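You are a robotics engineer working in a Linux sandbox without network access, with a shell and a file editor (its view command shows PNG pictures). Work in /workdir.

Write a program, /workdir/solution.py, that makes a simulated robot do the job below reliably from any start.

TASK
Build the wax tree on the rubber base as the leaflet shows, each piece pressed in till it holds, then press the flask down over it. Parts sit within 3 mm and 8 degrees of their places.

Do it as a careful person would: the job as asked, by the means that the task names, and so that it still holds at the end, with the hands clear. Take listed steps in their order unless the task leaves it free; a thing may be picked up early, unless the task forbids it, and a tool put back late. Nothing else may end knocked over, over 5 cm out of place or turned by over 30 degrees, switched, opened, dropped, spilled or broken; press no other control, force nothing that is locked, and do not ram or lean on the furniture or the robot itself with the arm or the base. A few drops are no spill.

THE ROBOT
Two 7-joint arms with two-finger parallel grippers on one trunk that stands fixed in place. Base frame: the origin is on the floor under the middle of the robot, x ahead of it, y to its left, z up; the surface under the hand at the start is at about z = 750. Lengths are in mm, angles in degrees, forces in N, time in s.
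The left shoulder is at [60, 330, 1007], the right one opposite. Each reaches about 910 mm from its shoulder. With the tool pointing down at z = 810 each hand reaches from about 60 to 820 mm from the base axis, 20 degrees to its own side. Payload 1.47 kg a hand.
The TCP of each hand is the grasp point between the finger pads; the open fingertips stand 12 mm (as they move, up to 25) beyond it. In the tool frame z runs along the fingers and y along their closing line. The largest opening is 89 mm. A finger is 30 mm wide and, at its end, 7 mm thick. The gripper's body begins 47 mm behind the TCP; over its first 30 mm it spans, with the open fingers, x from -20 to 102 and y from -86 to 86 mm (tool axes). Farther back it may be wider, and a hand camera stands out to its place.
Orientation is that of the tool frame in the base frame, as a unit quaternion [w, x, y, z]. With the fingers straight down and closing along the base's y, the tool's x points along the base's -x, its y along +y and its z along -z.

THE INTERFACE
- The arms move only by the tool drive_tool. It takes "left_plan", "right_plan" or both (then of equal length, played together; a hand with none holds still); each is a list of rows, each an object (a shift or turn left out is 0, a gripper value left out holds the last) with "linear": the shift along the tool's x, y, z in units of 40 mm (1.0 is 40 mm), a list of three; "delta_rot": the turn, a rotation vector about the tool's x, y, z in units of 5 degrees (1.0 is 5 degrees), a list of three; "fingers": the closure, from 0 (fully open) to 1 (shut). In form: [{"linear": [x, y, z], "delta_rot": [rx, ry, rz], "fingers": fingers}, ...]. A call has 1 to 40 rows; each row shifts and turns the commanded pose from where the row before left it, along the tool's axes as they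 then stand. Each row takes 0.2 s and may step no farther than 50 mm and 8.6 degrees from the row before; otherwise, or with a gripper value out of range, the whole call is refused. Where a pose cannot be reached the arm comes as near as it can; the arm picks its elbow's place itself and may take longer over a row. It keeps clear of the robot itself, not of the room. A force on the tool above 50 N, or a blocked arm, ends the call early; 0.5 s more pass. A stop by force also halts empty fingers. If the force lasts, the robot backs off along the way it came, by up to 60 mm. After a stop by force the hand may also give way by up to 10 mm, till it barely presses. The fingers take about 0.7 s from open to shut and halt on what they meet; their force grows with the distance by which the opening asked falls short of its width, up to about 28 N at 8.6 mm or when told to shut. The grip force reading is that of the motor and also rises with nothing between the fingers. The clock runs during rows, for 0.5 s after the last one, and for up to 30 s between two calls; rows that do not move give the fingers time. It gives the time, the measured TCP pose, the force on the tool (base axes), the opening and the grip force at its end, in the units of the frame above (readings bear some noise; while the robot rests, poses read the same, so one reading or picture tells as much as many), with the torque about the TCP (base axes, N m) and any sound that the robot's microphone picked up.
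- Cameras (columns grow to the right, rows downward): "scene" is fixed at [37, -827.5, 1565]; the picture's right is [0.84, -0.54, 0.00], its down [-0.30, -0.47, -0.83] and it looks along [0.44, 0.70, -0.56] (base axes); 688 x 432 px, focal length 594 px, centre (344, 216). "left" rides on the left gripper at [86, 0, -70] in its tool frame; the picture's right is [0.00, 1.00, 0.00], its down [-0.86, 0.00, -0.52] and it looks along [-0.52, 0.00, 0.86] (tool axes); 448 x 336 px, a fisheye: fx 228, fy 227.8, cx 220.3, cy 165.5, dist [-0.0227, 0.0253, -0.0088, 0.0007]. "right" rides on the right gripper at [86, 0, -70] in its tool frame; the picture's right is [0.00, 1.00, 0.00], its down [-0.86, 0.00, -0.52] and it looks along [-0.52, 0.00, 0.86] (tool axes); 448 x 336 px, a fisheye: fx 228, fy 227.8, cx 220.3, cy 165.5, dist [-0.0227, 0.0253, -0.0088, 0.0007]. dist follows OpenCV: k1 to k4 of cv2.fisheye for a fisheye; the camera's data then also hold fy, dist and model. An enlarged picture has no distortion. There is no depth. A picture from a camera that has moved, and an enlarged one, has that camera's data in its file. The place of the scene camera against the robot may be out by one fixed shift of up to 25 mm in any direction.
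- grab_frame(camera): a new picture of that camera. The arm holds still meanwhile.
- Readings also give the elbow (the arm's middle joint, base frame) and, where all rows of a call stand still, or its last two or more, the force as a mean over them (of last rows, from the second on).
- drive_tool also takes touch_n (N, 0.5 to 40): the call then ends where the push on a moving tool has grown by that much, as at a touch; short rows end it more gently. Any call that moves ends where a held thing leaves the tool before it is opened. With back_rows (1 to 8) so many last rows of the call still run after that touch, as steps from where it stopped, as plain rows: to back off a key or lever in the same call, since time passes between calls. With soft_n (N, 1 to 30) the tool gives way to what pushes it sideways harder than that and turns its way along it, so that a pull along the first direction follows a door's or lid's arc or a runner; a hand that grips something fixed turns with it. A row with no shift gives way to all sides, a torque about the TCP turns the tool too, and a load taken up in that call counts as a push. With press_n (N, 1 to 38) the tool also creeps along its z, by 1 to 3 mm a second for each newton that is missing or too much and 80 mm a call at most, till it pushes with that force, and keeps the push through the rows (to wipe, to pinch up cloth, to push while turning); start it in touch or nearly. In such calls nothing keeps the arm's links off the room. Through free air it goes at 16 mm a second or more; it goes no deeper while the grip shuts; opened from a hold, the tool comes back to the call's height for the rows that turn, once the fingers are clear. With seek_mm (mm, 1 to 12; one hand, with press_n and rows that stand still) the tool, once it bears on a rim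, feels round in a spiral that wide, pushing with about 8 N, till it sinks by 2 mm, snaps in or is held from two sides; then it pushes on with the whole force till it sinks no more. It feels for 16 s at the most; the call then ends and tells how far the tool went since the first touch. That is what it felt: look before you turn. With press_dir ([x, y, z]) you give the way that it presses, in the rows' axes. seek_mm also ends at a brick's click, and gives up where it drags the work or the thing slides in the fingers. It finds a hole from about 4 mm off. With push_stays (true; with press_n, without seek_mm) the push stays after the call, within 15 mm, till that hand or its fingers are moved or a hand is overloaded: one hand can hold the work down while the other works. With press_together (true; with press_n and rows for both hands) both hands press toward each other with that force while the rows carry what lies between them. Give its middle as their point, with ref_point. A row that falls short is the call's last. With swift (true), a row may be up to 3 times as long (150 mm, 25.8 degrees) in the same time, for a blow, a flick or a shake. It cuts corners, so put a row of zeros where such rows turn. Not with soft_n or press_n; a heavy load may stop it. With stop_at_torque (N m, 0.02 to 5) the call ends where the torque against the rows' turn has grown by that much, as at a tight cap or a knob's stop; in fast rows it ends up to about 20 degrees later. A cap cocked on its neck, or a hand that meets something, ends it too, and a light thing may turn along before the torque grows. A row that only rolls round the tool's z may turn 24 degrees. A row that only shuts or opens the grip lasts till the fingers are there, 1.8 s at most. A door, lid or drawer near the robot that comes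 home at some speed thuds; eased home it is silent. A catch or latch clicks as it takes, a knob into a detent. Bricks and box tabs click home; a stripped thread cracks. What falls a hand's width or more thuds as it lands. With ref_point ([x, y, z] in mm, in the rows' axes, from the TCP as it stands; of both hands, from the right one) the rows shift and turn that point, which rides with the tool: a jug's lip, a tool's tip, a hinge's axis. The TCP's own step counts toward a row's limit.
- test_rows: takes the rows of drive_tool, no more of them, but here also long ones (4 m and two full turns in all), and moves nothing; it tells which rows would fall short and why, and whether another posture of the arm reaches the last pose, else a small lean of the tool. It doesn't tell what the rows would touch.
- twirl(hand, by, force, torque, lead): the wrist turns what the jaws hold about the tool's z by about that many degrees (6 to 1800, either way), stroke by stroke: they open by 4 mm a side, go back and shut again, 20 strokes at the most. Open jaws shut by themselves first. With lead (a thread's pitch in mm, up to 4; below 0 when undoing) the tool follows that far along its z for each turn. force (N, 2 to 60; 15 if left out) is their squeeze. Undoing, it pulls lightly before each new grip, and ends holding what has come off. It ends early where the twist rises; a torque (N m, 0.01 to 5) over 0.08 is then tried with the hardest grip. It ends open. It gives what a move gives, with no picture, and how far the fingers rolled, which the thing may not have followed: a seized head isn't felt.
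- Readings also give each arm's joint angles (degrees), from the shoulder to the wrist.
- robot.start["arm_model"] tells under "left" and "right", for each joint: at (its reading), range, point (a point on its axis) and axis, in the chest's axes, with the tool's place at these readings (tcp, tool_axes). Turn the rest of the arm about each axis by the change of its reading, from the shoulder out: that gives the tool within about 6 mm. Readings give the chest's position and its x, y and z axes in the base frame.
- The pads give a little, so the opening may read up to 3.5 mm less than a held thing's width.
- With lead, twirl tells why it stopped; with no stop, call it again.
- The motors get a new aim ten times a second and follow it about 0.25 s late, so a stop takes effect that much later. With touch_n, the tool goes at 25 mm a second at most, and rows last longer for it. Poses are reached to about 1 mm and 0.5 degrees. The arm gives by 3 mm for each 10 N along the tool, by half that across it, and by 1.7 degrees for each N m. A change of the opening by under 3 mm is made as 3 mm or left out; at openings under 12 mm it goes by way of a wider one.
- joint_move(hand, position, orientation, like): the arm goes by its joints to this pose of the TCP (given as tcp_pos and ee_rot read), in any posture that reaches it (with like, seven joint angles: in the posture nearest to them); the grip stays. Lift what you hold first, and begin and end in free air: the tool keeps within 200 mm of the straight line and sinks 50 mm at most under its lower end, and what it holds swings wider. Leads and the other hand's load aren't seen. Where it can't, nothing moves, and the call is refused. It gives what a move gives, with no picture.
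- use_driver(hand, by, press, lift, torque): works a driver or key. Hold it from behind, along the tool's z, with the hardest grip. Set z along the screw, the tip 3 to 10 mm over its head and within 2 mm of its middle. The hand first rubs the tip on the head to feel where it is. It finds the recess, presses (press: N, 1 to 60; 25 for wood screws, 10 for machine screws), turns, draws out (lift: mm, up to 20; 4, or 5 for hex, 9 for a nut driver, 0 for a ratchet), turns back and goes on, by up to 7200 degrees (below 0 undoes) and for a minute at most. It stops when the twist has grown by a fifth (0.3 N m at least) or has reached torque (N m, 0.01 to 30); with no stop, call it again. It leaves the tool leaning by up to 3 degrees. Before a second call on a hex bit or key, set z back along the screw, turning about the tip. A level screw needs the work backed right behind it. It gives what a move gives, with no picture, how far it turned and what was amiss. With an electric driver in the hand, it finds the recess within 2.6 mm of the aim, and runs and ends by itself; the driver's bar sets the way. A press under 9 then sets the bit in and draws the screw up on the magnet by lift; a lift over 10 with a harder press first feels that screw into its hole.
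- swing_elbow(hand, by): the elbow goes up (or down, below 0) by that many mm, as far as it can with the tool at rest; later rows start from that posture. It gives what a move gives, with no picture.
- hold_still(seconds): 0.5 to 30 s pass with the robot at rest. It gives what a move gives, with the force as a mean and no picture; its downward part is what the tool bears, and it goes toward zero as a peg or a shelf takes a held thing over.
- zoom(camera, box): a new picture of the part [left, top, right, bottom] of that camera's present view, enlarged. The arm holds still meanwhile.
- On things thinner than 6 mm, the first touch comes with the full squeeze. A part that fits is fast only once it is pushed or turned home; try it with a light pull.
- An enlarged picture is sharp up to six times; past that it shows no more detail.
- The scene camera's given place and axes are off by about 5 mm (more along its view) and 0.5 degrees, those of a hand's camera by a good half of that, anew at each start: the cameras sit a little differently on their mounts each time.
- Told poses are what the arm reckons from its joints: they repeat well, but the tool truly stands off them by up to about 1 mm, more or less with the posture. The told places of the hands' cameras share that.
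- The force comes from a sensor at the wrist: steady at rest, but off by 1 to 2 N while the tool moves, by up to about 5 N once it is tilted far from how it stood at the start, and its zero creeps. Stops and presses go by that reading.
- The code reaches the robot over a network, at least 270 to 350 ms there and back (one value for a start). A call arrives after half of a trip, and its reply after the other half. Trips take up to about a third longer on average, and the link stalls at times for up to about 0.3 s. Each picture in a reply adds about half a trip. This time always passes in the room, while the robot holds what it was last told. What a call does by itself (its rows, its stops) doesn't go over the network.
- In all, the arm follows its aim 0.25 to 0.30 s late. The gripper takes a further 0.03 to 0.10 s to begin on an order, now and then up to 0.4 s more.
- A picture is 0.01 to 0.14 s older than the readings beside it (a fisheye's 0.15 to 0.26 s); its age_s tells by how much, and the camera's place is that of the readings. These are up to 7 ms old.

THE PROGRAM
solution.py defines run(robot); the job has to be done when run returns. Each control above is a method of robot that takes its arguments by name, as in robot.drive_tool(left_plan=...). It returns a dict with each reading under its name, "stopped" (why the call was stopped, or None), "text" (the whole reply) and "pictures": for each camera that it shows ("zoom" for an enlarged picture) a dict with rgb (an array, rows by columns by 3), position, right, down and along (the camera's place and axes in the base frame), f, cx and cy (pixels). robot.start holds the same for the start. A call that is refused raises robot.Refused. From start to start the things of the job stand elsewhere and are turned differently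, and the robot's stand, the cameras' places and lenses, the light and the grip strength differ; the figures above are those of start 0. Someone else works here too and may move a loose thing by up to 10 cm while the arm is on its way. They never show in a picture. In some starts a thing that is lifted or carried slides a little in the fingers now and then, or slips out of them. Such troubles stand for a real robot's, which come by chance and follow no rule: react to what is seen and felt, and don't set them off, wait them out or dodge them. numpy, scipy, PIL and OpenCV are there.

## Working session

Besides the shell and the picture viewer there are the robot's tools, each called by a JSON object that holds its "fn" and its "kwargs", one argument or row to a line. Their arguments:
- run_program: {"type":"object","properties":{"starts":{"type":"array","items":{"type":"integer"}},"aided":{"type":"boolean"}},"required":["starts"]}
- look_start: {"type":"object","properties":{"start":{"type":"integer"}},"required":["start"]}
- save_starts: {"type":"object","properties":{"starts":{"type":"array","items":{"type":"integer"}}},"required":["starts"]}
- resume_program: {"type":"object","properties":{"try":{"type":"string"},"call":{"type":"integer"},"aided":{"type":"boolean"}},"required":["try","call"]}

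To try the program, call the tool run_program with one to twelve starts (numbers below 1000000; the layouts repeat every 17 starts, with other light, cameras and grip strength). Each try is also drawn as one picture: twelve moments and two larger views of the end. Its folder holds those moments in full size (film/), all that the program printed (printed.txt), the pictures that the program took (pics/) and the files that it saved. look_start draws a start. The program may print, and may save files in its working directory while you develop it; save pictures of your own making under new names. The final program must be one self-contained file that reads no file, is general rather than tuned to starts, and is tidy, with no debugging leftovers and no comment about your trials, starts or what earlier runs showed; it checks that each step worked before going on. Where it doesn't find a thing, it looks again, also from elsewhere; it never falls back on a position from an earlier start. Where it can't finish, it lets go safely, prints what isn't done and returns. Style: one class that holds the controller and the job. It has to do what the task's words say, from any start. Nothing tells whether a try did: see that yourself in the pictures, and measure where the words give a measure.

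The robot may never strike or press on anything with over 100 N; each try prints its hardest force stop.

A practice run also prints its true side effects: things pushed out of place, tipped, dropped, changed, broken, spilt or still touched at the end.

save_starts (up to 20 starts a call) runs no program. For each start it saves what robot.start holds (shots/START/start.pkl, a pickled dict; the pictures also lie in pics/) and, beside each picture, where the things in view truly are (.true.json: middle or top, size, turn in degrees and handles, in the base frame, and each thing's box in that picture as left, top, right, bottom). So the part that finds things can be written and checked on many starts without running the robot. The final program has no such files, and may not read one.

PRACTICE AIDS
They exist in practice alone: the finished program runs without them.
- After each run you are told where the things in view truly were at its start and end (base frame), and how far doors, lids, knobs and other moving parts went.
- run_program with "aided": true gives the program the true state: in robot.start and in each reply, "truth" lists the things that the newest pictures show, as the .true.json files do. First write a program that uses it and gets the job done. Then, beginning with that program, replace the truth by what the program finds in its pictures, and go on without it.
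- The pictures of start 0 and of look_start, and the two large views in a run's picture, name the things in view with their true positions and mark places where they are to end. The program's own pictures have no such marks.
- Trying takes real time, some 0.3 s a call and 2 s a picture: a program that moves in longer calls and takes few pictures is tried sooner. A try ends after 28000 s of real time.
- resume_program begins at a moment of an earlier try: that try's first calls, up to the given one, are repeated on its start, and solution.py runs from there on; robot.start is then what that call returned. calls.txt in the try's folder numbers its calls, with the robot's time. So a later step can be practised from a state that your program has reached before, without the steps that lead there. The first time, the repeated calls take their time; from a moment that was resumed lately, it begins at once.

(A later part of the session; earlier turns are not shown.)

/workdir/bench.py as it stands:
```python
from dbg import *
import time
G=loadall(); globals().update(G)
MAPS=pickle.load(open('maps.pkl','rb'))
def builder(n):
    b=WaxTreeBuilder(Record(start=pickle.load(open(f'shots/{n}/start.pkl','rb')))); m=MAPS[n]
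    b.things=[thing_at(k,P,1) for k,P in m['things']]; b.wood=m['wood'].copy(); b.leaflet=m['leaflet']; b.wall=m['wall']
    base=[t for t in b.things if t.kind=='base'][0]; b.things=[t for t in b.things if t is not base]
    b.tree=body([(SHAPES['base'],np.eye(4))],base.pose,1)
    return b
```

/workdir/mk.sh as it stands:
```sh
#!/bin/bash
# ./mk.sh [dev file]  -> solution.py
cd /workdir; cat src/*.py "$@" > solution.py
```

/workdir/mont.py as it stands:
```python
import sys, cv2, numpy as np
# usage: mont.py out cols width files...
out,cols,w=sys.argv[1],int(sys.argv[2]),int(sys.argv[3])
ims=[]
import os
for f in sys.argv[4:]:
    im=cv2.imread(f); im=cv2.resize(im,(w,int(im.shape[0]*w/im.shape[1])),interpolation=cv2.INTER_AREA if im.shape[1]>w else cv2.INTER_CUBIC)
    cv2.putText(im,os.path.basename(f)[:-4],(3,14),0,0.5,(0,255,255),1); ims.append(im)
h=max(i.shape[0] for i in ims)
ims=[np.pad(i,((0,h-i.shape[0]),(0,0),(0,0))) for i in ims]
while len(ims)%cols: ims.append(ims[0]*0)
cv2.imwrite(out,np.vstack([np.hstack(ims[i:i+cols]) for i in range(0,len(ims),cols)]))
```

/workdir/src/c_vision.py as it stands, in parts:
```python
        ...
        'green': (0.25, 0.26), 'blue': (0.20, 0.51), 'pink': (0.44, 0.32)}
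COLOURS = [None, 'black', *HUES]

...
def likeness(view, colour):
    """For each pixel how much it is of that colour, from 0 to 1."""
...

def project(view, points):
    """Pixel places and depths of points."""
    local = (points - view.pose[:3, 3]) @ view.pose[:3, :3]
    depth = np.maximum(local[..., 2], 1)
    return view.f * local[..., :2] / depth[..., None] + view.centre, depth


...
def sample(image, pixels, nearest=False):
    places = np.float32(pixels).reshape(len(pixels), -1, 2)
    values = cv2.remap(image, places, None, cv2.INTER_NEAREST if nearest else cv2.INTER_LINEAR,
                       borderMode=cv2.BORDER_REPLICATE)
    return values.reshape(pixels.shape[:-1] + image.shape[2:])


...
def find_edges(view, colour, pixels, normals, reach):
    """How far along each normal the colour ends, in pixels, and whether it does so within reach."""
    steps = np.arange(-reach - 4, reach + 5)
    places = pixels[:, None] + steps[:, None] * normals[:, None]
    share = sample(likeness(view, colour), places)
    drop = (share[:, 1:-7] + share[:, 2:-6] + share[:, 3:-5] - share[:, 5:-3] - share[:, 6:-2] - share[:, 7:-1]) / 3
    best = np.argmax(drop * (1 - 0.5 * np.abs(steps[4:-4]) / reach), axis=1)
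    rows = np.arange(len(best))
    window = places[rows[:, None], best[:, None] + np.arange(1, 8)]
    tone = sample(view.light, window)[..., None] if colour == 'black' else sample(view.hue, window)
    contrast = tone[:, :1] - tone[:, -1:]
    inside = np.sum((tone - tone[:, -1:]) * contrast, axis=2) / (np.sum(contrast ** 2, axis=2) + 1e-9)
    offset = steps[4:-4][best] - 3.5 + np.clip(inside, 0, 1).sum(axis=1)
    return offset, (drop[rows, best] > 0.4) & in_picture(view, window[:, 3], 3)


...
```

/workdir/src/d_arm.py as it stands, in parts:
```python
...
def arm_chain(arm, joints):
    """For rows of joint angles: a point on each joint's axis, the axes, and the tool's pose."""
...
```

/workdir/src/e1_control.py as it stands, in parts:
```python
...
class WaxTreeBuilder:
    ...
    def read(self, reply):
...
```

{"fn": "run_program", "kwargs": {
  "starts": [0],
  "aided": true
}}

```text
start 0: the program ran to its end; ended at 93 s after 53 calls; force stops 0; side effects: none; picture: runs/015_start0/film.png
truly, at the start (base frame, mm): rubber sprue base middle [449.0, 167.0, 762.0], turned -129.0 degrees; wax stem middle [558.0, 143.0, 756.0], turned -123.0 degrees; red wax tier middle [628.0, 396.0, 792.0], turned -129.0 degrees; wax band middle [435.0, 24.0, 772.0], turned -90.0 degrees; wax band middle [475.0, -24.0, 772.0], turned -90.0 degrees; wax band middle [515.0, 24.0, 772.0], turned -90.0 degrees; wax band middle [555.0, -24.0, 772.0], turned -90.0 degrees; wax band middle [595.0, 24.0, 772.0], turned -90.0 degrees; yellow wax tier middle [668.0, 202.0, 773.0], turned -43.0 degrees; wax signet middle [691.0, 112.0, 753.0], turned -30.0 degrees; wax signet middle [378.0, 341.0, 753.0], turned 105.0 degrees; wax signet middle [695.0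, 44.0, 753.0], turned 95.0 degrees; wax signet middle [397.0, -51.0, 753.0], turned -148.0 degrees; wax signet middle [577.0, 215.0, 753.0], turned 152.0 degrees; wax dome middle [511.0, -55.0, 754.0], turned -112.0 degrees; perforated flask middle [614.0, -151.0, 794.0], turned 53.0 degrees
truly, at the end (base frame, mm): rubber sprue base middle [449.0, 167.0, 762.0], turned -129.0 degrees; wax stem middle [558.0, 143.0, 756.0], turned -123.0 degrees; red wax tier middle [628.0, 396.0, 792.0], turned -129.0 degrees; wax band middle [435.0, 24.0, 772.0], turned -90.0 degrees; wax band middle [475.0, -24.0, 772.0], turned -90.0 degrees; wax band middle [515.0, 24.0, 772.0], turned -90.0 degrees; wax band middle [555.0, -24.0, 772.0], turned -90.0 degrees; wax band middle [595.0, 24.0, 772.0], turned -90.0 degrees; yellow wax tier middle [668.0, 202.0, 773.0], turned -43.0 degrees; wax signet middle [378.0, 341.0, 753.0], turned 105.0 degrees; wax signet middle [695.0, 44.0, 753.0], turned 95.0 degrees; wax signet middle [397.0, -51.0, 753.0], turned -148.0 degrees; wax signet middle [577.0, 215.0, 753.0], turned 152.0 degrees; wax dome middle [511.0, -55.0, 754.0], turned -112.0 degrees; perforated flask middle [614.0, -151.0, 794.0], turned 53.0 degrees; pattern board middle [535.0, 0.0, 757.0], turned -90.0 degrees
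```

```bash
cd /workdir && tail -n +18 runs/015_start0/log.txt | cut -c1-260
```

```text
[45 79] travel True left [555.9 179.1 965.3] open 88.4 F[-0.2 -0.2 -0.1] (1.2s)
[46 79] plan  stem left room [3.5 0.8] ease 16 merit 16.5 x[ 0.18 -0.5   0.85] z[ 0.29 -0.8  -0.53] take[ 7 36  0 99 32 62 45] put[  44   17  -46  149   99   65 -156] (1.1s)
[47 83] set_opening None left [556.2 179.1 965.7] open 19.2 F[-0.1 -0.2  0. ] (0.5s)
[50 90] travel True left [576.9 172.8 816.4] open 19.2 F[0.  0.3 0. ] (1.8s)
[51 90]   fit pick o1 | m0.88 n111 [ 0.74 -0.8   0.03  0.62  0.19  0.23]
[53 93]   fit pick o2 | m0.35 n99 [-0.05  0.06 -0.11  0.01 -0.02 -0.12]
[53 93] pick False  (3.6s)
```

```bash
cd /workdir && python3 mont.py v/a.png 2 700 runs/015_start0/o*.jpg
```

```text
(no output)
```

View /workdir/v/a.png

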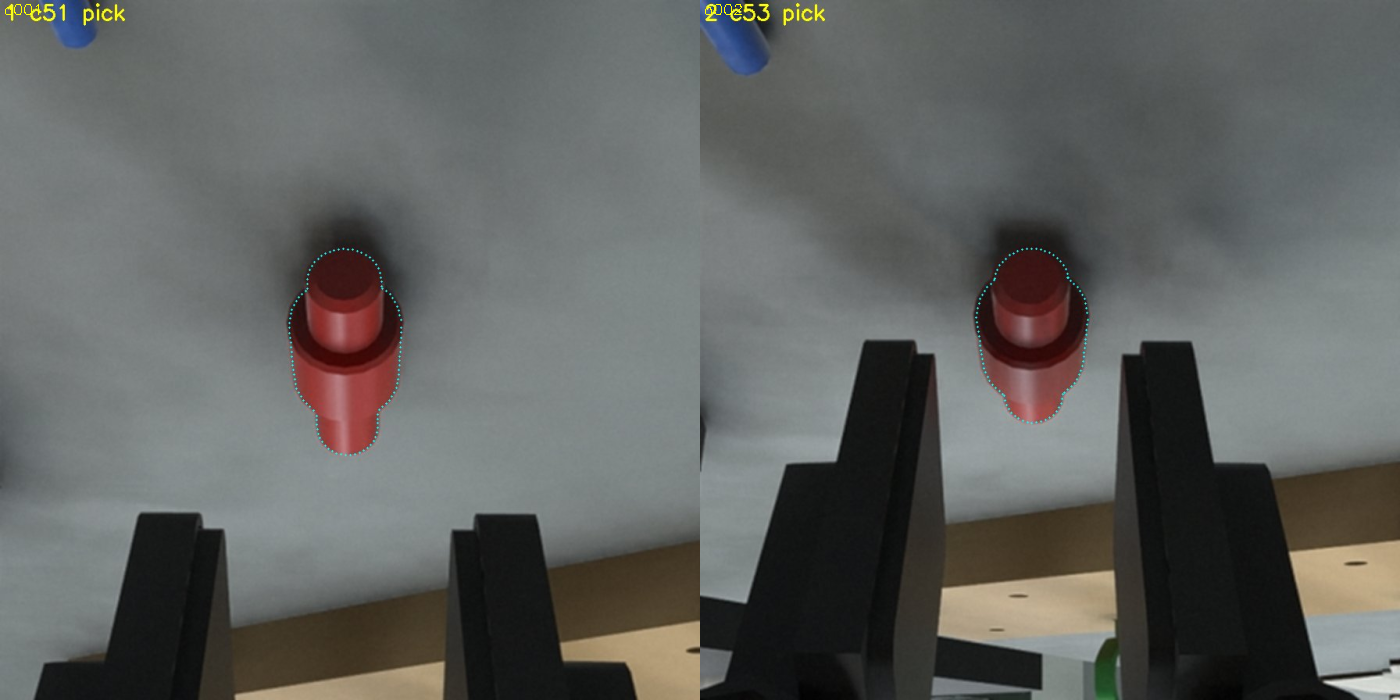

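```bash
cd /workdir && ls runs/015_start0/pics | tail -4; python3 - <<'E'
import cv2,numpy as np
np.set_printoptions(precision=2,suppress=True,linewidth=200)
im=cv2.imread('runs/015_start0/pics/053_zoom.png')[:,:,::-1].astype(np.float32); im=cv2.GaussianBlur(im,(0,0),.8)
t=im[50:100,100:300].reshape(-1,3).mean(0); im*=t.mean()/t
h=(im+8)/(im.sum(2,keepdims=True)+24)
for y in (170,200,225,250):
    print(y); print(np.int32(im[y,170:215:3].mean(1))); print(h[y,170:215:3,0]); print(h[y,170:215:3,2])
E
```

```text
063_zoom.json
063_zoom.png
065_zoom.json
065_zoom.png[ WARN:0@0.008] global loadsave.cpp:275 findDecoder imread_('runs/015_start0/pics/053_zoom.png'): can't open/read file: check file path/integrity
Traceback (most recent call last):
  File "<stdin>", line 3, in <module>
TypeError: 'NoneType' object is not subscriptable
```

```bash
cd /workdir && python3 - <<'E'
import cv2,numpy as np
np.set_printoptions(precision=2,suppress=True,linewidth=200)
im=cv2.imread('runs/015_start0/pics/065_zoom.png')[:,:,::-1].astype(np.float32); im=cv2.GaussianBlur(im,(0,0),.8)
t=im[50:100,100:300].reshape(-1,3).mean(0); im*=t.mean()/t
h=(im+8)/(im.sum(2,keepdims=True)+24)
for y in (170,200,225,250):
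    print(y); print(np.int32(im[y,170:215:3].mean(1))); print(h[y,170:215:3,0]); print(h[y,170:215:3,2])
E
```

```text
170
[77 73 66 59 54 48 38 33 32 31 32 33 33 32 32]
[0.34 0.34 0.34 0.35 0.35 0.35 0.4  0.48 0.51 0.54 0.54 0.54 0.55 0.55 0.55]
[0.33 0.33 0.32 0.32 0.32 0.32 0.3  0.26 0.24 0.22 0.23 0.22 0.22 0.22 0.22]
200
[105 101  36  24  22  22  54  62  65  66  57  51  53  54  53]
[0.34 0.34 0.43 0.47 0.48 0.48 0.47 0.51 0.53 0.53 0.53 0.55 0.55 0.55 0.56]
[0.33 0.33 0.28 0.26 0.26 0.26 0.26 0.24 0.23 0.23 0.23 0.22 0.22 0.22 0.22]
225
[132 132 129  95  84  46  28  23  22  23  22  23  23  22  22]
[0.33 0.33 0.34 0.4  0.43 0.5  0.59 0.59 0.59 0.59 0.62 0.62 0.62 0.62 0.62]
[0.34 0.33 0.33 0.3  0.29 0.25 0.19 0.2  0.21 0.21 0.19 0.19 0.19 0.18 0.18]
250
[148 148 148 148 148 148 141 101  97 102 114 124 135 134 123]
[0.33 0.33 0.33 0.33 0.33 0.33 0.36 0.44 0.47 0.46 0.44 0.42 0.4  0.4  0.42]
[0.34 0.34 0.34 0.34 0.34 0.34 0.32 0.28 0.26 0.27 0.28 0.29 0.3  0.3  0.3 ]
```

```bash
cd /workdir && python3 - <<'E'
p='/workdir/src/c_vision.py'; s=open(p).read()
s=s.replace('''COLOURS = [None''','''# For edges, where sheen makes a colour pale: its angle about grey, the half width of that, and the least strength.
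TINTS = {'red': (-20, 19, 0.06), 'pink': (-7, 22, 0.05), 'yellow': (-53, 14, 0.18), 'green': (-139, 45, 0.045), 'blue': (127, 45, 0.07)}
COLOURS = [None''')
s=s.replace('''def project(view''','''def tinted(view, colour, places):
    """How much the picture has a tint of that colour at these places, from 0 to 1."""
    if colour not in TINTS:
        return sample(likeness(view, colour), places)
    angle, width, least = TINTS[colour]
    tint = (sample(view.hue, places) - 1 / 3) @ np.array([1, 1j]) * np.exp(-1j * np.radians(angle))
    return np.clip(0.5 + np.minimum((tint.real - least) / 0.05, (width - np.abs(np.angle(tint, deg=True))) / 10), 0, 1)


def project(view''')
s=s.replace("share = sample(likeness(view, colour), places)\n    drop","share = tinted(view, colour, places)\n    drop")
open(p,'w').write(s)
E
python3 t_zoom.py 2>&1 | grep -v yaw | cut -c1-150; ./mk.sh dev/harness.py dev/t3.py
```

```text
1 rubber sprue base none
6 rubber sprue base none
7 rubber sprue base none
4 rubber sprue base none
9 rubber sprue base none
11 wax dome none
16 rubber sprue base none
base 11 score [0.98 0.98 0.99] err [-0.02 -1.11 -0.  ] [1.67 1.61 0.  ] t 0.0
stem 18 score [0.52 0.9  0.93] err [ 1.04 -0.48 -0.24] [3.51 1.17 5.18] t 0.2
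    2 red wax tier 0.52 0.68 [ 14.52  -0.07 -21.56] 90 56 2
red tier 16 score [0.83 0.83 0.89] err [-0.54  0.68 -0.48] [2.35 2.18 0.98] t 0.2
yellow tier 17 score [0.64 0.74 0.87] err [ 0.04  0.19 -1.02] [1.95 2.02 1.53] t 0.2
    10 yellow wax tier 0.93 1.00 [-2.63  2.78 -4.74] -1 18 1
band 34 score [0.78 0.8  0.82] err [-0.37 -0.31 -0.51] [1.59 1.63 0.2 ] t 0.2
    1 wax band 0.81 0.85 [-0.24 -0.69 -0.45] 8 82 1
    5 wax band 0.81 0.85 [-0.25 -1.38 -0.41] 7 83 2
    7 wax band 0.80 0.84 [-4.46  4.63 -0.22] 1 -87 2
    7 wax band 0.82 0.87 [-4.54  4.08 -0.31] 4 -85 2
signet 85 score [0.48 0.91 0.93] err [-0.1  -0.07  0.29] [1.55 1.79 0.48] t 0.1
    14 wax signet 0.48 0.55 [ 6.43  7.09 -2.43] -4 93 1
dome 16 score [0.91 0.92 0.95] err [-0.13  0.09  0.37] [1.31 1.77 0.35] t 0.1
flask 17 score [0.51 0.68 0.83] err [-0.35 -0.07  0.5 ] [1.03 1.26 0.  ] t 1.5
    0 perforated flask 0.51 0.56 [-0.37  0.12  0.5 ] 0 89 1
```

{"fn": "run_program", "kwargs": {
  "starts": [0],
  "aided": true
}}

```text
start 0: the program ran to its end; ended at 283 s after 186 calls; force stops 0; side effects: wax band is still touched; picture: runs/016_start0/film.png
truly, at the start (base frame, mm): rubber sprue base middle [449.0, 167.0, 762.0], turned -129.0 degrees; wax stem middle [558.0, 143.0, 756.0], turned -123.0 degrees; red wax tier middle [628.0, 396.0, 792.0], turned -129.0 degrees; wax band middle [435.0, 24.0, 772.0], turned -90.0 degrees; wax band middle [475.0, -24.0, 772.0], turned -90.0 degrees; wax band middle [515.0, 24.0, 772.0], turned -90.0 degrees; wax band middle [555.0, -24.0, 772.0], turned -90.0 degrees; wax band middle [595.0, 24.0, 772.0], turned -90.0 degrees; yellow wax tier middle [668.0, 202.0, 773.0], turned -43.0 degrees; wax signet middle [691.0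, 112.0, 753.0], turned -30.0 degrees; wax signet middle [378.0, 341.0, 753.0], turned 105.0 degrees; wax signet middle [695.0, 44.0, 753.0], turned 95.0 degrees; wax signet middle [397.0, -51.0, 753.0], turned -148.0 degrees; wax signet middle [577.0, 215.0, 753.0], turned 152.0 degrees; wax dome middle [511.0, -55.0, 754.0], turned -112.0 degrees; perforated flask middle [614.0, -151.0, 794.0], turned 53.0 degrees
truly, at the end (base frame, mm): rubber sprue base middle [453.0, 169.0, 762.0], turned -129.0 degrees; wax stem middle [453.0, 169.0, 778.0], turned 99.0 degrees; red wax tier middle [455.0, 167.0, 816.0], turned -130.0 degrees; wax band middle [435.0, 24.0, 772.0], turned -90.0 degrees; wax band middle [475.0, -24.0, 772.0], turned -90.0 degrees; wax band middle [515.0, 24.0, 772.0], turned -90.0 degrees; wax band middle [555.0, -24.0, 772.0], turned -90.0 degrees; wax band middle [595.0, 24.0, 802.0], turned -89.0 degrees; yellow wax tier middle [668.0, 202.0, 773.0], turned -43.0 degrees; wax signet middle [378.0, 341.0, 753.0], turned 105.0 degrees; wax signet middle [695.0, 44.0, 753.0], turned 95.0 degrees; wax signet middle [397.0, -51.0, 753.0], turned -148.0 degrees; wax signet middle [577.0, 215.0, 753.0], turned 152.0 degrees; wax dome middle [511.0, -55.0, 754.0], turned -112.0 degrees; perforated flask middle [614.0, -151.0, 794.0], turned 53.0 degrees; pattern board middle [535.0, 0.0, 757.0], turned -90.0 degrees
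```

```bash
cd /workdir && tail -n +20 runs/016_start0/log.txt | cut -c1-260
```

```text
[47 80] set_opening None left [556.8 181.8 965.3] open 19.2 F[ 0.1 -0.3 -0.2] (0.5s)
[50 88] travel True left [576.4 172.7 815.9] open 19.2 F[ 0.2  0.1 -0.2] (1.7s)
[51 88]   fit pick o1 | m1.00 n114 [1.59 0.43 0.62 0.35 0.06 0.17]
[53 90]   fit pick o2 | m1.00 n100 [-0.02  0.49  0.35 -0.34  0.2   0.01]
[55 94]   stopped drive_tool stopped in row 7 (left hand): the force on the tool changed by as much as was asked; the commanded pose now lies on the row's line, as far along as the tool got
[55 94] touch_down None left [564.3 152.9 779.4] open 19.2 F[-0.2 -0.2  0.7] (0.5s)
[56 95] set_opening None left [564.2 153.  779.4] open 12.9 F[-0.2  0.   0. ] (0.3s)
[58 98]   fit examine o3 | m0.91 n85 [ 0.03  0.16 -0.45  0.13 -0.09  0.16]
[58 98] examine True left [564.12 152.83 809.4 ] open 12.9 F[ 0.   0.  -0.4] (0.5s)
[58 98] pick True  (5.5s)
[61 107] travel True left [442.4 187.4 830.1] open 12.9 F[-0.3 -0.1 -0.1] (2.8s)
[62 107]   fit sight_up o4 | m0.93 n42 [ 0.26  0.02  0.16 -0.15 -0.99 -0.24] | m0.94 n150 [ 1.   -0.25 -0.21  0.01  0.    0.07]
[62 107]   off [ 0.86 -1.26 17.73  0.76  0.14 -0.28]
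[64 109]   fit sight_up o5 | m0.91 n65 [-0.07  0.02 -0.09  0.04 -0.39  0.15] | m1.00 n196 [ 0.07  0.25 -0.04 -0.    0.    0.06]
[64 109]   off [-0.25 -0.26  4.84  0.38 -0.06 -0.  ]
[66 110]   fit sight_up o6 | m0.94 n63 [ 0.02  0.01 -0.02  0.02  0.05  0.03] | m0.70 n188 [ 0.02  0.1  -0.04 -0.    0.    0.  ]
[66 110]   off [-0.38 -0.33 -0.13 -0.06  0.16  0.02]
[68 112]   fit sight_up o7 | m0.95 n65 [ 0.03  0.02 -0.02 -0.07  0.06 -0.13] | m0.00 n188 [0. 0. 0. 0. 0. 0.]
[68 112]   off [ 0.03  0.66  0.28 -0.18  0.26  0.05]
[70 115]    press [ 0.26 -0.68 13.76] [ 0.2  0.  -0.2] 12.9
[71 117]    press [ 0.16 -0.78 12.46] [-0.1  0.  -0.5] 12.9
[72 118]    press [ 0.16 -0.68 11.66] [ 0.2  0.2 -0.2] 12.9
[73 120]    press [ 0.56  0.12 10.56] [-0.1  0.1 -0.1] 12.9
[74 121]    press [ 0.26  0.02 10.06] [-0.8  0.3  1.1] 12.9
[75 122]    press [0.16 0.42 8.96] [-0.7 -0.5 -0.1] 12.9
[76 124]    press [-0.14  0.52  8.56] [-0.5 -0.7  0. ] 12.9
[77 125]    press [-0.14  0.92  6.56] [-0.5 -1.   0. ] 12.9
[78 127]    press [0.26 1.22 6.16] [-0.1 -0.9  0.2] 12.9
[79 128]    press [-0.04  1.62  5.46] [ 0.2 -1.1 -0.2] 12.9
[80 130]   stopped drive_tool stopped in row 2 (left hand): the arm was blocked (forearm on something outside); the commanded pose is now the measured one
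[80 130]    press [1.66 2.92 4.06] [-0.9 -0.7  0.6] 12.9
[81 132]    press [1.56 2.72 2.86] [-0.2 -0.3 -0.3] 12.9
[82 133]    press [1.26 2.92 2.26] [-0.9 -0.1  1.8] 12.9
[83 134]    press [1.06 2.92 1.96] [-0.8 -0.1  3. ] 12.9
[84 136]    press [1.06 3.02 1.76] [-1.6  0.7  6.5] 12.9
[85 136]   fit sight_up o8 | m0.72 n64 [ 0.15  0.01  0.09 -0.04  0.78 -0.01] | m0.00 n95 [0. 0. 0. 0. 0. 0.]
[85 136]   off [ 1.22  2.75  1.7   0.43 -0.84 -0.4 ]
[86 137] [-0.3 -0.2  0.7]
[87 139] set_opening None left [442.9 191.6 794.4] open 16.6 F[-0.2  0.   0.1] (0.3s)
[89 140] [('rubber sprue base', [451.0, 169.0, 762.0], 0), ('wax stem', [451.0, 169.0, 779.0], 0), ('red wax tier', [628.0, 396.0, 792.0], 0), ('wax band', [435.0, 24.0, 772.0], 0), ('wax band', [475.0, -24.0, 772.0], 0), ('wax band', [515.0, 24.0, 772.0], 0),
[90 142] set_opening None left [431. 224. 815.] open 0.0 F[-0.1 -0.3 -0.3] (0.3s)
[93 150] travel True left [449.6 167.2 829. ] open 0.0 F[-0.1 -0.5 -0.2] (1.9s)
[94 151]    top 53.86979546749433 [0.1 0.1 0.3] 0.0
[95 152]    top 52.769795467494305 [-0.1  0.2  0.2] 0.0
[96 154]    top 51.769795467494305 [0.1 0.2 0.1] 0.0
[97 155]    top 50.96979546749435 [0.  0.3 0. ] 0.0
[98 157]    top 49.66979546749428 [0.2 0.4 0.3] 0.0
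[99 158]    top 49.16979546749428 [0.1 0.5 1.2] 0.0
[100 159]    top 49.269795467494305 [0.1 0.5 2.7] 0.0
[101 161]    top 49.16979546749428 [-0.3  0.8  4.5] 0.0
[102 162]    top 49.06979546749426 [-0.2  0.7  6.1] 0.0
[103 164]    top 49.269795467494305 [-0.4  1.1  7.9] 0.0
[104 165]    top 48.86979546749433 [-0.8  0.8  9.6] 0.0
[105 166]    top 48.769795467494305 [-0.7  0.8 11.1] 0.0
[106 168]    top 48.769795467494305 [-0.7  0.4 12.7] 0.0
[107 169]    heard: snap
[107 169]    top 47.66979546749428 [-1.7  0.5 14. ] 0.0
[108 171]    top 47.66979546749428 [-1.7  0.5 14.2] 0.0
[109 172]    top 47.66979546749428 [-2.5  0.6 17.1] 0.0
[110 173]    top 47.56979546749426 [-2.6  2.  19.1] 0.0
[111 175]    top 47.66979546749428 [-4.2  1.6 21.1] 0.0
[112 176]    top 47.56979546749426 [-4.4  2.9 23.5] 0.0
[113 178]    top 47.56979546749426 [-4.8  1.6 24.9] 0.0
[114 179]    top 47.56979546749426 [-5.   2.7 26.8] 0.0
[115 180]    top 47.46979546749435 [-6.6  2.3 28.8] 0.0
[117 183] set_opening None left [450.2 167.4 857.3] open 60.3 F[ 0.  -0.2 -0.1] (0.3s)
[118 183]   fit run o10 | m0.53 n78 [ 0.45  0.89 -1.51 -1.7   0.68 -0.01] | m0.90 n348 [ 2.8   1.91 -0.39 -0.01 -0.02  0.04]
[118 183] [('rubber sprue base', [452.0, 169.0, 762.0], 0), ('wax stem', [452.0, 169.0, 778.0], 0), ('red wax tier', [628.0, 396.0, 792.0], 0), ('wax band', [435.0, 24.0, 772.0], 0), ('wax band', [475.0, -24.0, 772.0], 0), ('wax band', [515.0, 24.0, 772.0], 0)
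[121 189] travel True left [594.2 379.6 966.5] open 60.3 F[-0.1 -0.2  0. ] (1.0s)
[122 189] plan  red tier left room [4.93 6.  ] ease 21 merit 22.5 x[-0.85 -0.53 -0.  ] z[ 0. -0. -1.] take[  -8   29    1  103    0   46 -154] put[  22    3    0  136    0   39 -125] (0.7s)
[123 192] set_opening None left [594.  379.8 966.1] open 22.6 F[-0.3 -0.2  0.1] (0.4s)
[126 200] travel True left [624.6 398.5 855.9] open 22.6 F[ 0.  -0.2 -0.3] (2.0s)
[127 200]   fit pick o11 | m0.98 n415 [-0.07  0.99 -0.97  1.12  0.68  0.07]
[129 202]   fit pick o12 | m0.98 n379 [ 0.37 -0.04 -1.04  0.01 -0.07  0.05]
[131 205] set_opening None left [626.7 397.6 811. ] open 12.9 F[-0.3 -0.4  0. ] (0.4s)
[133 207]   fit examine o13 | m0.99 n342 [-1.24  0.08  0.91  0.03  0.09 -0.08]
[133 207] examine True left [625.82 397.11 840.74] open 12.9 F[-0.2 -0.3 -0.3] (0.5s)
[133 207] pick True  (5.7s)
[136 214] travel True left [453.3 169.  869.5] open 12.9 F[-0.3 -0.4 -0.3] (2.0s)
[137 214]   fit sight_up o14 | m0.87 n270 [ 0.15  0.01 -0.01 -0.1   0.34 -0.05] | m0.95 n238 [0.59 1.16 0.17 0.   0.   0.07]
[137 214]   off [ 0.52 -1.05 16.84 -0.11  0.48  0.01]
[139 217]   fit sight_up o15 | m0.87 n355 [-0.27  0.   -0.32 -0.04  0.95  0.08] | m0.93 n241 [-0.52 -0.22  0.06  0.02  0.   -0.04]
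[139 217]   off [ 0.47  0.02  5.57 -0.5   0.53 -0.04]
[141 218]   fit sight_up o16 | m0.88 n352 [ 0.02 -0.   -0.12  0.01  0.29  0.06] | m0.94 n233 [ 0.05 -0.09  0.07  0.01  0.   -0.03]
[141 218]   off [ 0.1   0.27  0.2  -0.25  0.5  -0.08]
[143 221]   fit sight_up o17 | m0.89 n347 [-0.01 -0.03  0.07 -0.01  0.02 -0.02] | m0.96 n231 [ 0.01  0.1  -0.08  0.01  0.01 -0.  ]
[143 221]   off [ 0.03  0.34  0.23 -0.12 -0.17 -0.05]
[145 224]    press [-0.69 -0.2  11.08] [-0.1  0.   0. ] 12.9
[146 225]    press [-0.59 -0.3  10.08] [-0.2  0.1  0. ] 12.9
[147 227]    press [-0.59 -0.5   8.88] [0.2 0.  0.1] 12.9
[148 228]    press [-0.59 -0.3   7.78] [ 0.2 -0.2  0.1] 12.9
[149 229]    press [-0.39 -0.4   6.98] [0.2 0.1 0.2] 12.9
[150 231]    press [-0.39 -0.5   7.08] [0.3 0.1 0.3] 12.9
[151 232]    press [-0.59 -0.4   5.98] [0.2 0.  0.1] 12.9
[152 234]    press [-0.69 -0.3   5.08] [ 0.1 -0.2  0. ] 12.9
[153 235]    press [-0.69 -0.3   3.68] [ 0.1 -0.4  0. ] 12.9
[154 236]    press [-0.59 -0.5   2.88] [ 0.1 -0.2  0.2] 12.9
[155 238]    press [-0.49 -0.6   2.48] [ 0.5 -0.2  1.6] 12.9
[156 239]    press [-0.39 -0.5   2.38] [-0.5  0.1  4.6] 12.9
[157 240]    press [-0.29 -0.7   2.28] [-1.7  0.   6.9] 12.9
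[158 242]    press [ 0.11 -0.7   2.08] [-1.7  0.8  8.4] 12.9
[159 243]    press [ 0.11 -0.6   2.08] [-0.9  0.4  8.1] 12.9
[160 245]    press [ 0.21 -0.8   1.58] [-1.6  0.6  9.9] 12.9
[161 246]    press [ 0.51 -0.9   1.58] [-2.2  0.9 11.8] 12.9
[162 248]    press [ 0.71 -0.8   1.68] [-3.2  1.4 13.9] 12.9
[163 249]    press [ 1.11 -0.9   1.58] [-4.   1.7 15.9] 12.9
[164 250]    press [ 1.21 -0.9   1.48] [-3.9  1.2 17.4] 12.9
[165 252]    heard: snap
[165 252]    press [ 1.21 -1.    0.58] [-4.4  1.4 18.1] 12.9
[166 253]    press [ 1.51 -1.    0.58] [-4.9  1.5 19.9] 12.9
[167 253]   fit sight_up o18 | m0.84 n367 [ 0.05  0.02 -0.29 -0.58  1.8   0.04] | m0.99 n150 [ 1.08 -0.78 -0.16  0.01  0.01 -0.01]
[167 253]   off [ 1.02 -0.46  0.97 -0.32  1.65 -0.03]
[168 255] [-3.5  1.2 15.8]
[169 256] set_opening None left [454.  167.9 835. ] open 16.6 F[-0.2 -0.2  0.2] (0.4s)
[171 258]   fit run o19 | m0.76 n434 [-0.85 -0.33  1.78  0.31 -0.04  0.04] | m0.99 n249 [ 0.05  0.44 -0.03  0.01  0.    0.01]
[171 258] [('rubber sprue base', [453.0, 169.0, 762.0], 0), ('wax stem', [453.0, 169.0, 778.0], 0), ('red wax tier', [455.0, 167.0, 816.0], 0), ('wax band', [435.0, 24.0, 772.0], 0), ('wax band', [475.0, -24.0, 772.0], 0), ('wax band', [515.0, 24.0, 772.0], 0)
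[174 263] travel True left [594.5  61.7 965.2] open 16.6 F[-0.1  0.3  0.1] (1.0s)
[175 263] plan  band left room [4.49 1.33] ease 25 merit 19.9 x[-0.64 -0.77 -0.  ] z[-0.  0. -1.] take[ 29  38   0  90   0  51 119] put[  23    7    0  131    0   41 -106] (0.9s)
[176 266] set_opening None left [594.2  61.9 965.2] open 13.7 F[-0.3  0.2  0. ] (0.4s)
[179 275] travel True left [593.7  24.9 844.5] open 13.7 F[-0.7 -0.2  0. ] (1.7s)
[180 275]   fit pick o20 | m0.80 n221 [ 1.38 -0.22 -1.89  2.89 -0.15  1.86]
[182 277]   fit pick o21 | m0.70 n247 [ 0.02 -0.22 -0.02  0.   -0.55  0.07]
[184 280] set_opening None left [595.6  23.8 800.8] open 5.9 F[-0.2 -0.2  0.1] (0.4s)
[186 282]   fit examine o22 | m0.36 n69 [-0.19  0.01 -0.31 -1.34 -1.34  0.17]
[186 282] examine False left [595.5   23.9  830.15] open 5.9 F[-0.5 -0.4  0.2] (0.5s)
[186 282] pick False  (5.3s)
```

```bash
cd /workdir && cd runs/016_start0 && python3 ../../mont.py ../../v/a.png 4 450 o003.jpg o004.jpg o006.jpg o007.jpg o008.jpg o010.jpg o013.jpg o016.jpg o019.jpg o020.jpg o021.jpg o022.jpg; ls film; grep -n "blocked" calls.txt | cut -c1-200
```

```text
00_0s.png
01_21s.png
02_39s.png
03_68s.png
04_86s.png
05_104s.png
06_131s.png
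07_155s.png
08_183s.png
09_215s.png
10_252s.png
11_283s.png
```

View /workdir/v/a.png

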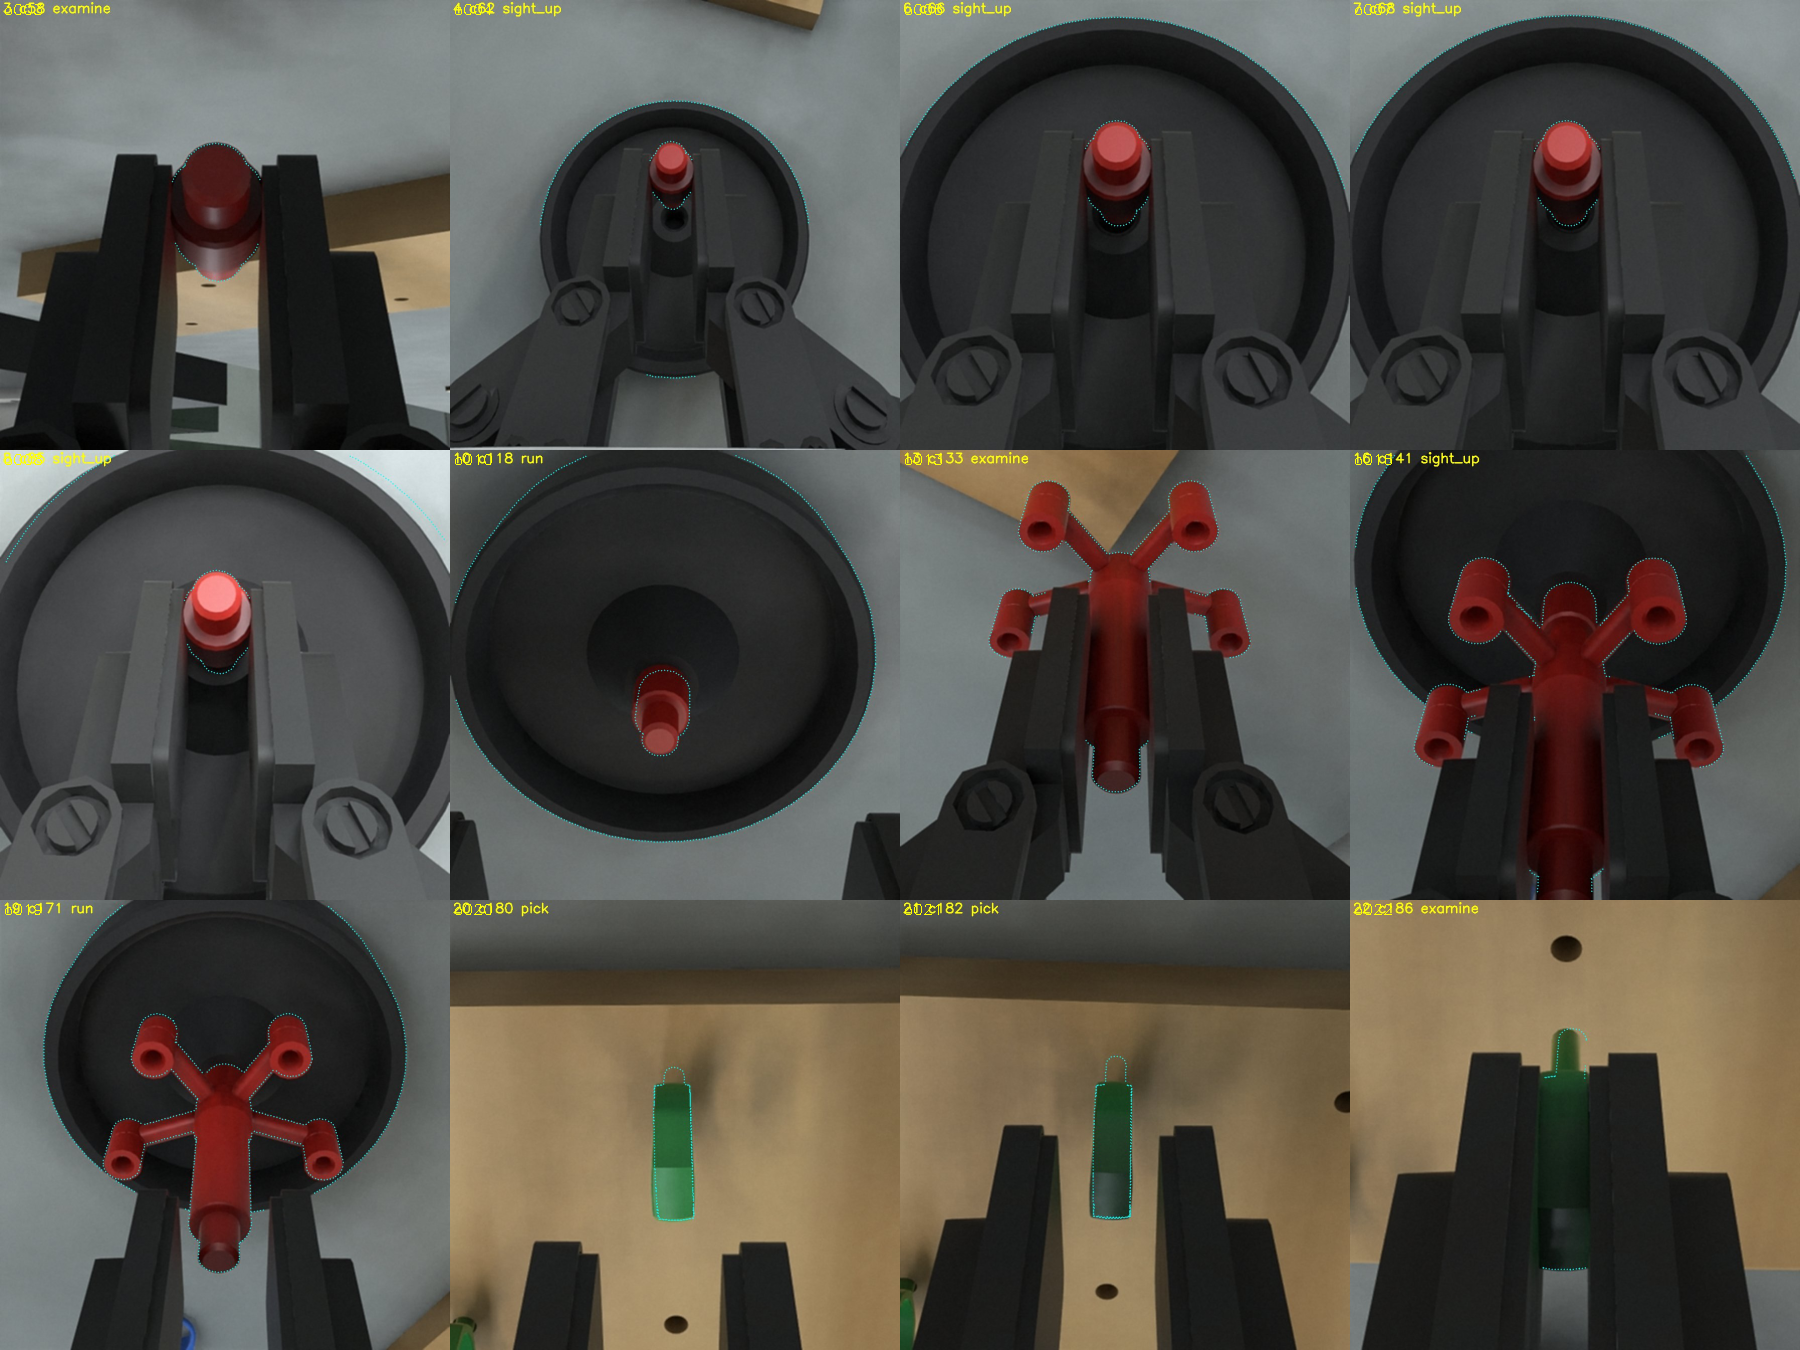

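View /workdir/runs/016_start0/film.png

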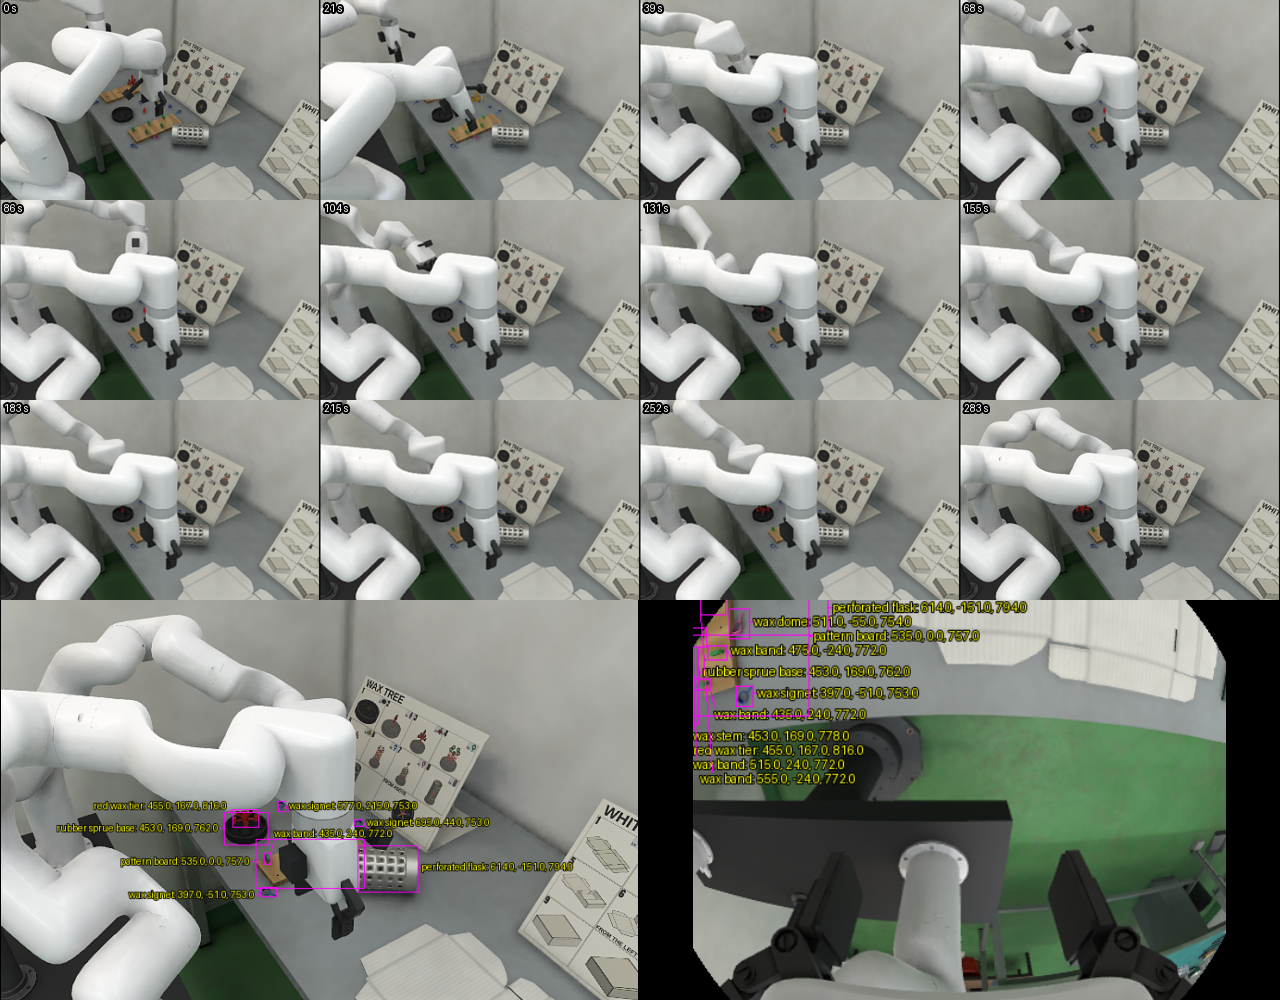

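```bash
cd /workdir && cat > t.py <<'E'
from bench import *
b=builder(0); h=b.hands[0]
P,A,T=arm_chain(h.arm,np.array([[44,17,-46,149,99,65,-156.]])); print(P[0],A[0],T[0],b.wall)
P,A,T=arm_chain(h.arm,np.array([[0,0,0,90,0,90,0.]])); print(P[0],A[0],T[0])
E
python3 t.py; cat runs/011_start4/printed.txt | cut -c1-250 | head -20; python3 mont.py v/a.png 2 688 runs/016_start0/film/05*.png runs/016_start0/film/06*.png
```

```text
[[  60.1   329.8  1006.9 ]
 [  60.1   329.8  1006.9 ]
 [ 121.72  270.3  1287.14]
 [ 173.07  273.29 1276.45]
 [ 357.09  338.36  984.5 ]
 [ 357.09  338.36  984.5 ]
 [ 401.48  306.28  874.2 ]] [[ 0.    0.   -1.  ]
 [ 0.69  0.72  0.  ]
 [-0.21  0.2  -0.96]
 [-0.01  0.98  0.21]
 [-0.32 -0.2   0.92]
 [-0.93 -0.1  -0.35]
 [-0.28  0.8   0.53]] [[  0.17  -0.94   0.28 443.7 ]
 [ -0.5   -0.33  -0.8  186.83]
 [  0.85  -0.    -0.53 794.26]
 [  0.     0.     0.     1.  ]] 584.0
[[  60.1   329.8  1006.9 ]
 [  60.1   329.8  1006.9 ]
 [  60.08  329.81 1299.94]
 [ 112.61  329.85 1299.9 ]
 [ 455.14  329.79 1377.38]
 [ 455.14  329.79 1377.38]
 [ 531.06  329.82 1280.41]] [[ 0.  0. -1.]
 [-0.  1.  0.]
 [ 0.  0. -1.]
 [-0.  1.  0.]
 [-1.  0.  0.]
 [ 0.  1.  0.]
 [ 0.  0.  1.]] [[   1.     -0.     -0.    531.07]
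 [  -0.     -1.     -0.    329.81]
 [  -0.      0.     -1.   1130.61]
 [   0.      0.      0.      1.  ]]
None [33.8, 367.0, 1301.1] [44.6, -18.6, -8.2, 118.4, -2.7, 80.1, -142.8] [375.5, 111.2, 1071.7] [0.1, 0.1, 0.1]
None [9.0, 369.0, 1298.1] [39.0, -22.6, 1.8, 139.8, -12.2, 50.7, 47.5] [386.1, 90.0, 988.3] [0.1, 0.1, 0.0]
None [127.0, 296.0, 1295.0] [28.1, 4.4, -1.3, 122.0, -34.3, 26.8, 54.0] [588.5, 90.7, 973.5] [-0.2, 0.1, 0.0]
None [76.9, 346.2, 1304.1] [19.9, -7.2, -23.6, 138.4, -1.5, 13.9, -3.1] [586.2, 359.9, 972.6] [0.1, 0.1, 0.0]
stopped in row 4 (left hand): the arm was blocked; the commanded pose is now the measured one [11.2, 367.1, 1298.0] [18.3, -20.6, -22.7, 145.6, -12.6, 25.4, 4.8] [518.5, 358.8, 978.3] [0.0, 0.0, -0.1]
time_s: 18.4
left_tcp_pos: [518.5, 358.8, 978.3]
left_ee_rot: [0.0, 0.969, -0.001, 0.247]
left_contact_force: [0.0, 0.0, -0.1]
left_moment: [-0.01, 0.01, -0.01]
left_opening: 88.9
left_grasp_force: 0.1
left_joint angles: [18.3, -20.6, -22.7, 145.6, -12.6, 25.4, 4.8]
left_elbow: [11.2, 367.1, 1298.0]
right_tcp_pos: [329.8, -370.0, 1014.9]
right_ee_rot: [0.003, 1.0, 0.004, -0.001]
right_contact_force: [-0.1, 0.0, 0.1]
right_moment: [0.0, -0.02, 0.01]
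right_opening: 88.9
right_grasp_force: 0.0
```

View /workdir/v/a.png

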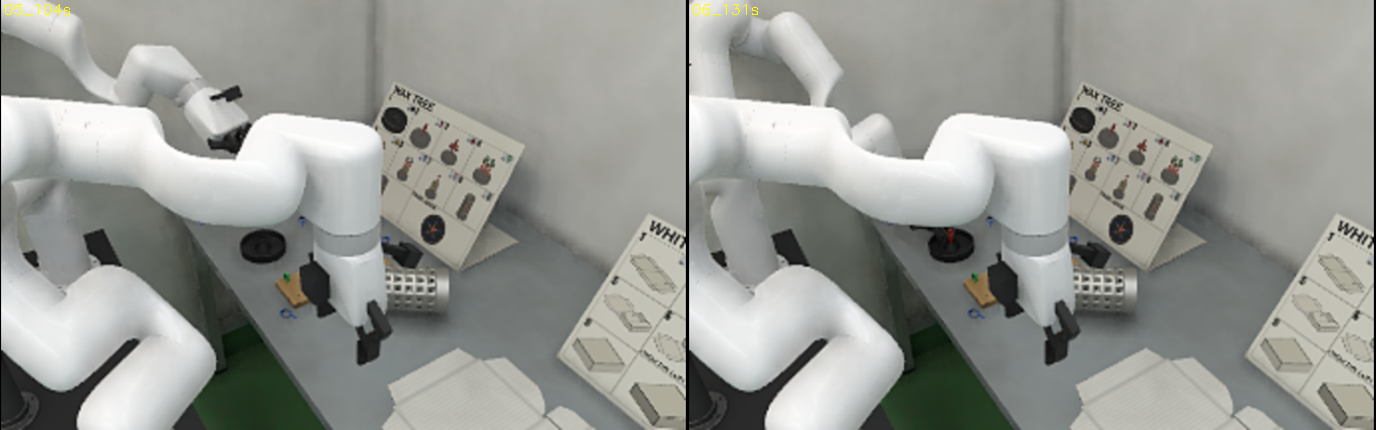

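```bash
cd /workdir && cat > dev/t4.py <<'E'
def run(robot):
    print(robot.start.keys())
    def show(r): print(r['stopped'], r['left_elbow'], r['left_joint angles'], r['left_tcp_pos'], r['left_contact_force'])
    show(robot.start)
    for k in range(14):
        show(robot.drive_tool(left_plan=[{'linear':[0.85/40*(-1)**k,0,-.53/40*(-1)**k]},{},{}]))
E
./mk.sh dev/harness.py dev/t4.py; sed -n 58,84p runs/016_start0/calls.txt
```

```text
58 97.9 s zoom
59 100.3 s drive_tool
60 104.4 s joint_move
61 106.6 s drive_tool
62 107.0 s zoom
63 108.8 s drive_tool
64 109.1 s zoom
65 110.5 s drive_tool
66 110.8 s zoom
67 112.2 s drive_tool
68 112.5 s zoom
69 113.9 s drive_tool
70 115.3 s drive_tool
71 116.7 s drive_tool
72 118.1 s drive_tool
73 119.5 s drive_tool
74 120.9 s drive_tool
75 122.3 s drive_tool
76 123.9 s drive_tool
77 125.3 s drive_tool
78 126.7 s drive_tool
79 128.1 s drive_tool
80 130.1 s drive_tool
81 131.5 s drive_tool
82 132.9 s drive_tool
83 134.3 s drive_tool
84 135.7 s drive_tool
```

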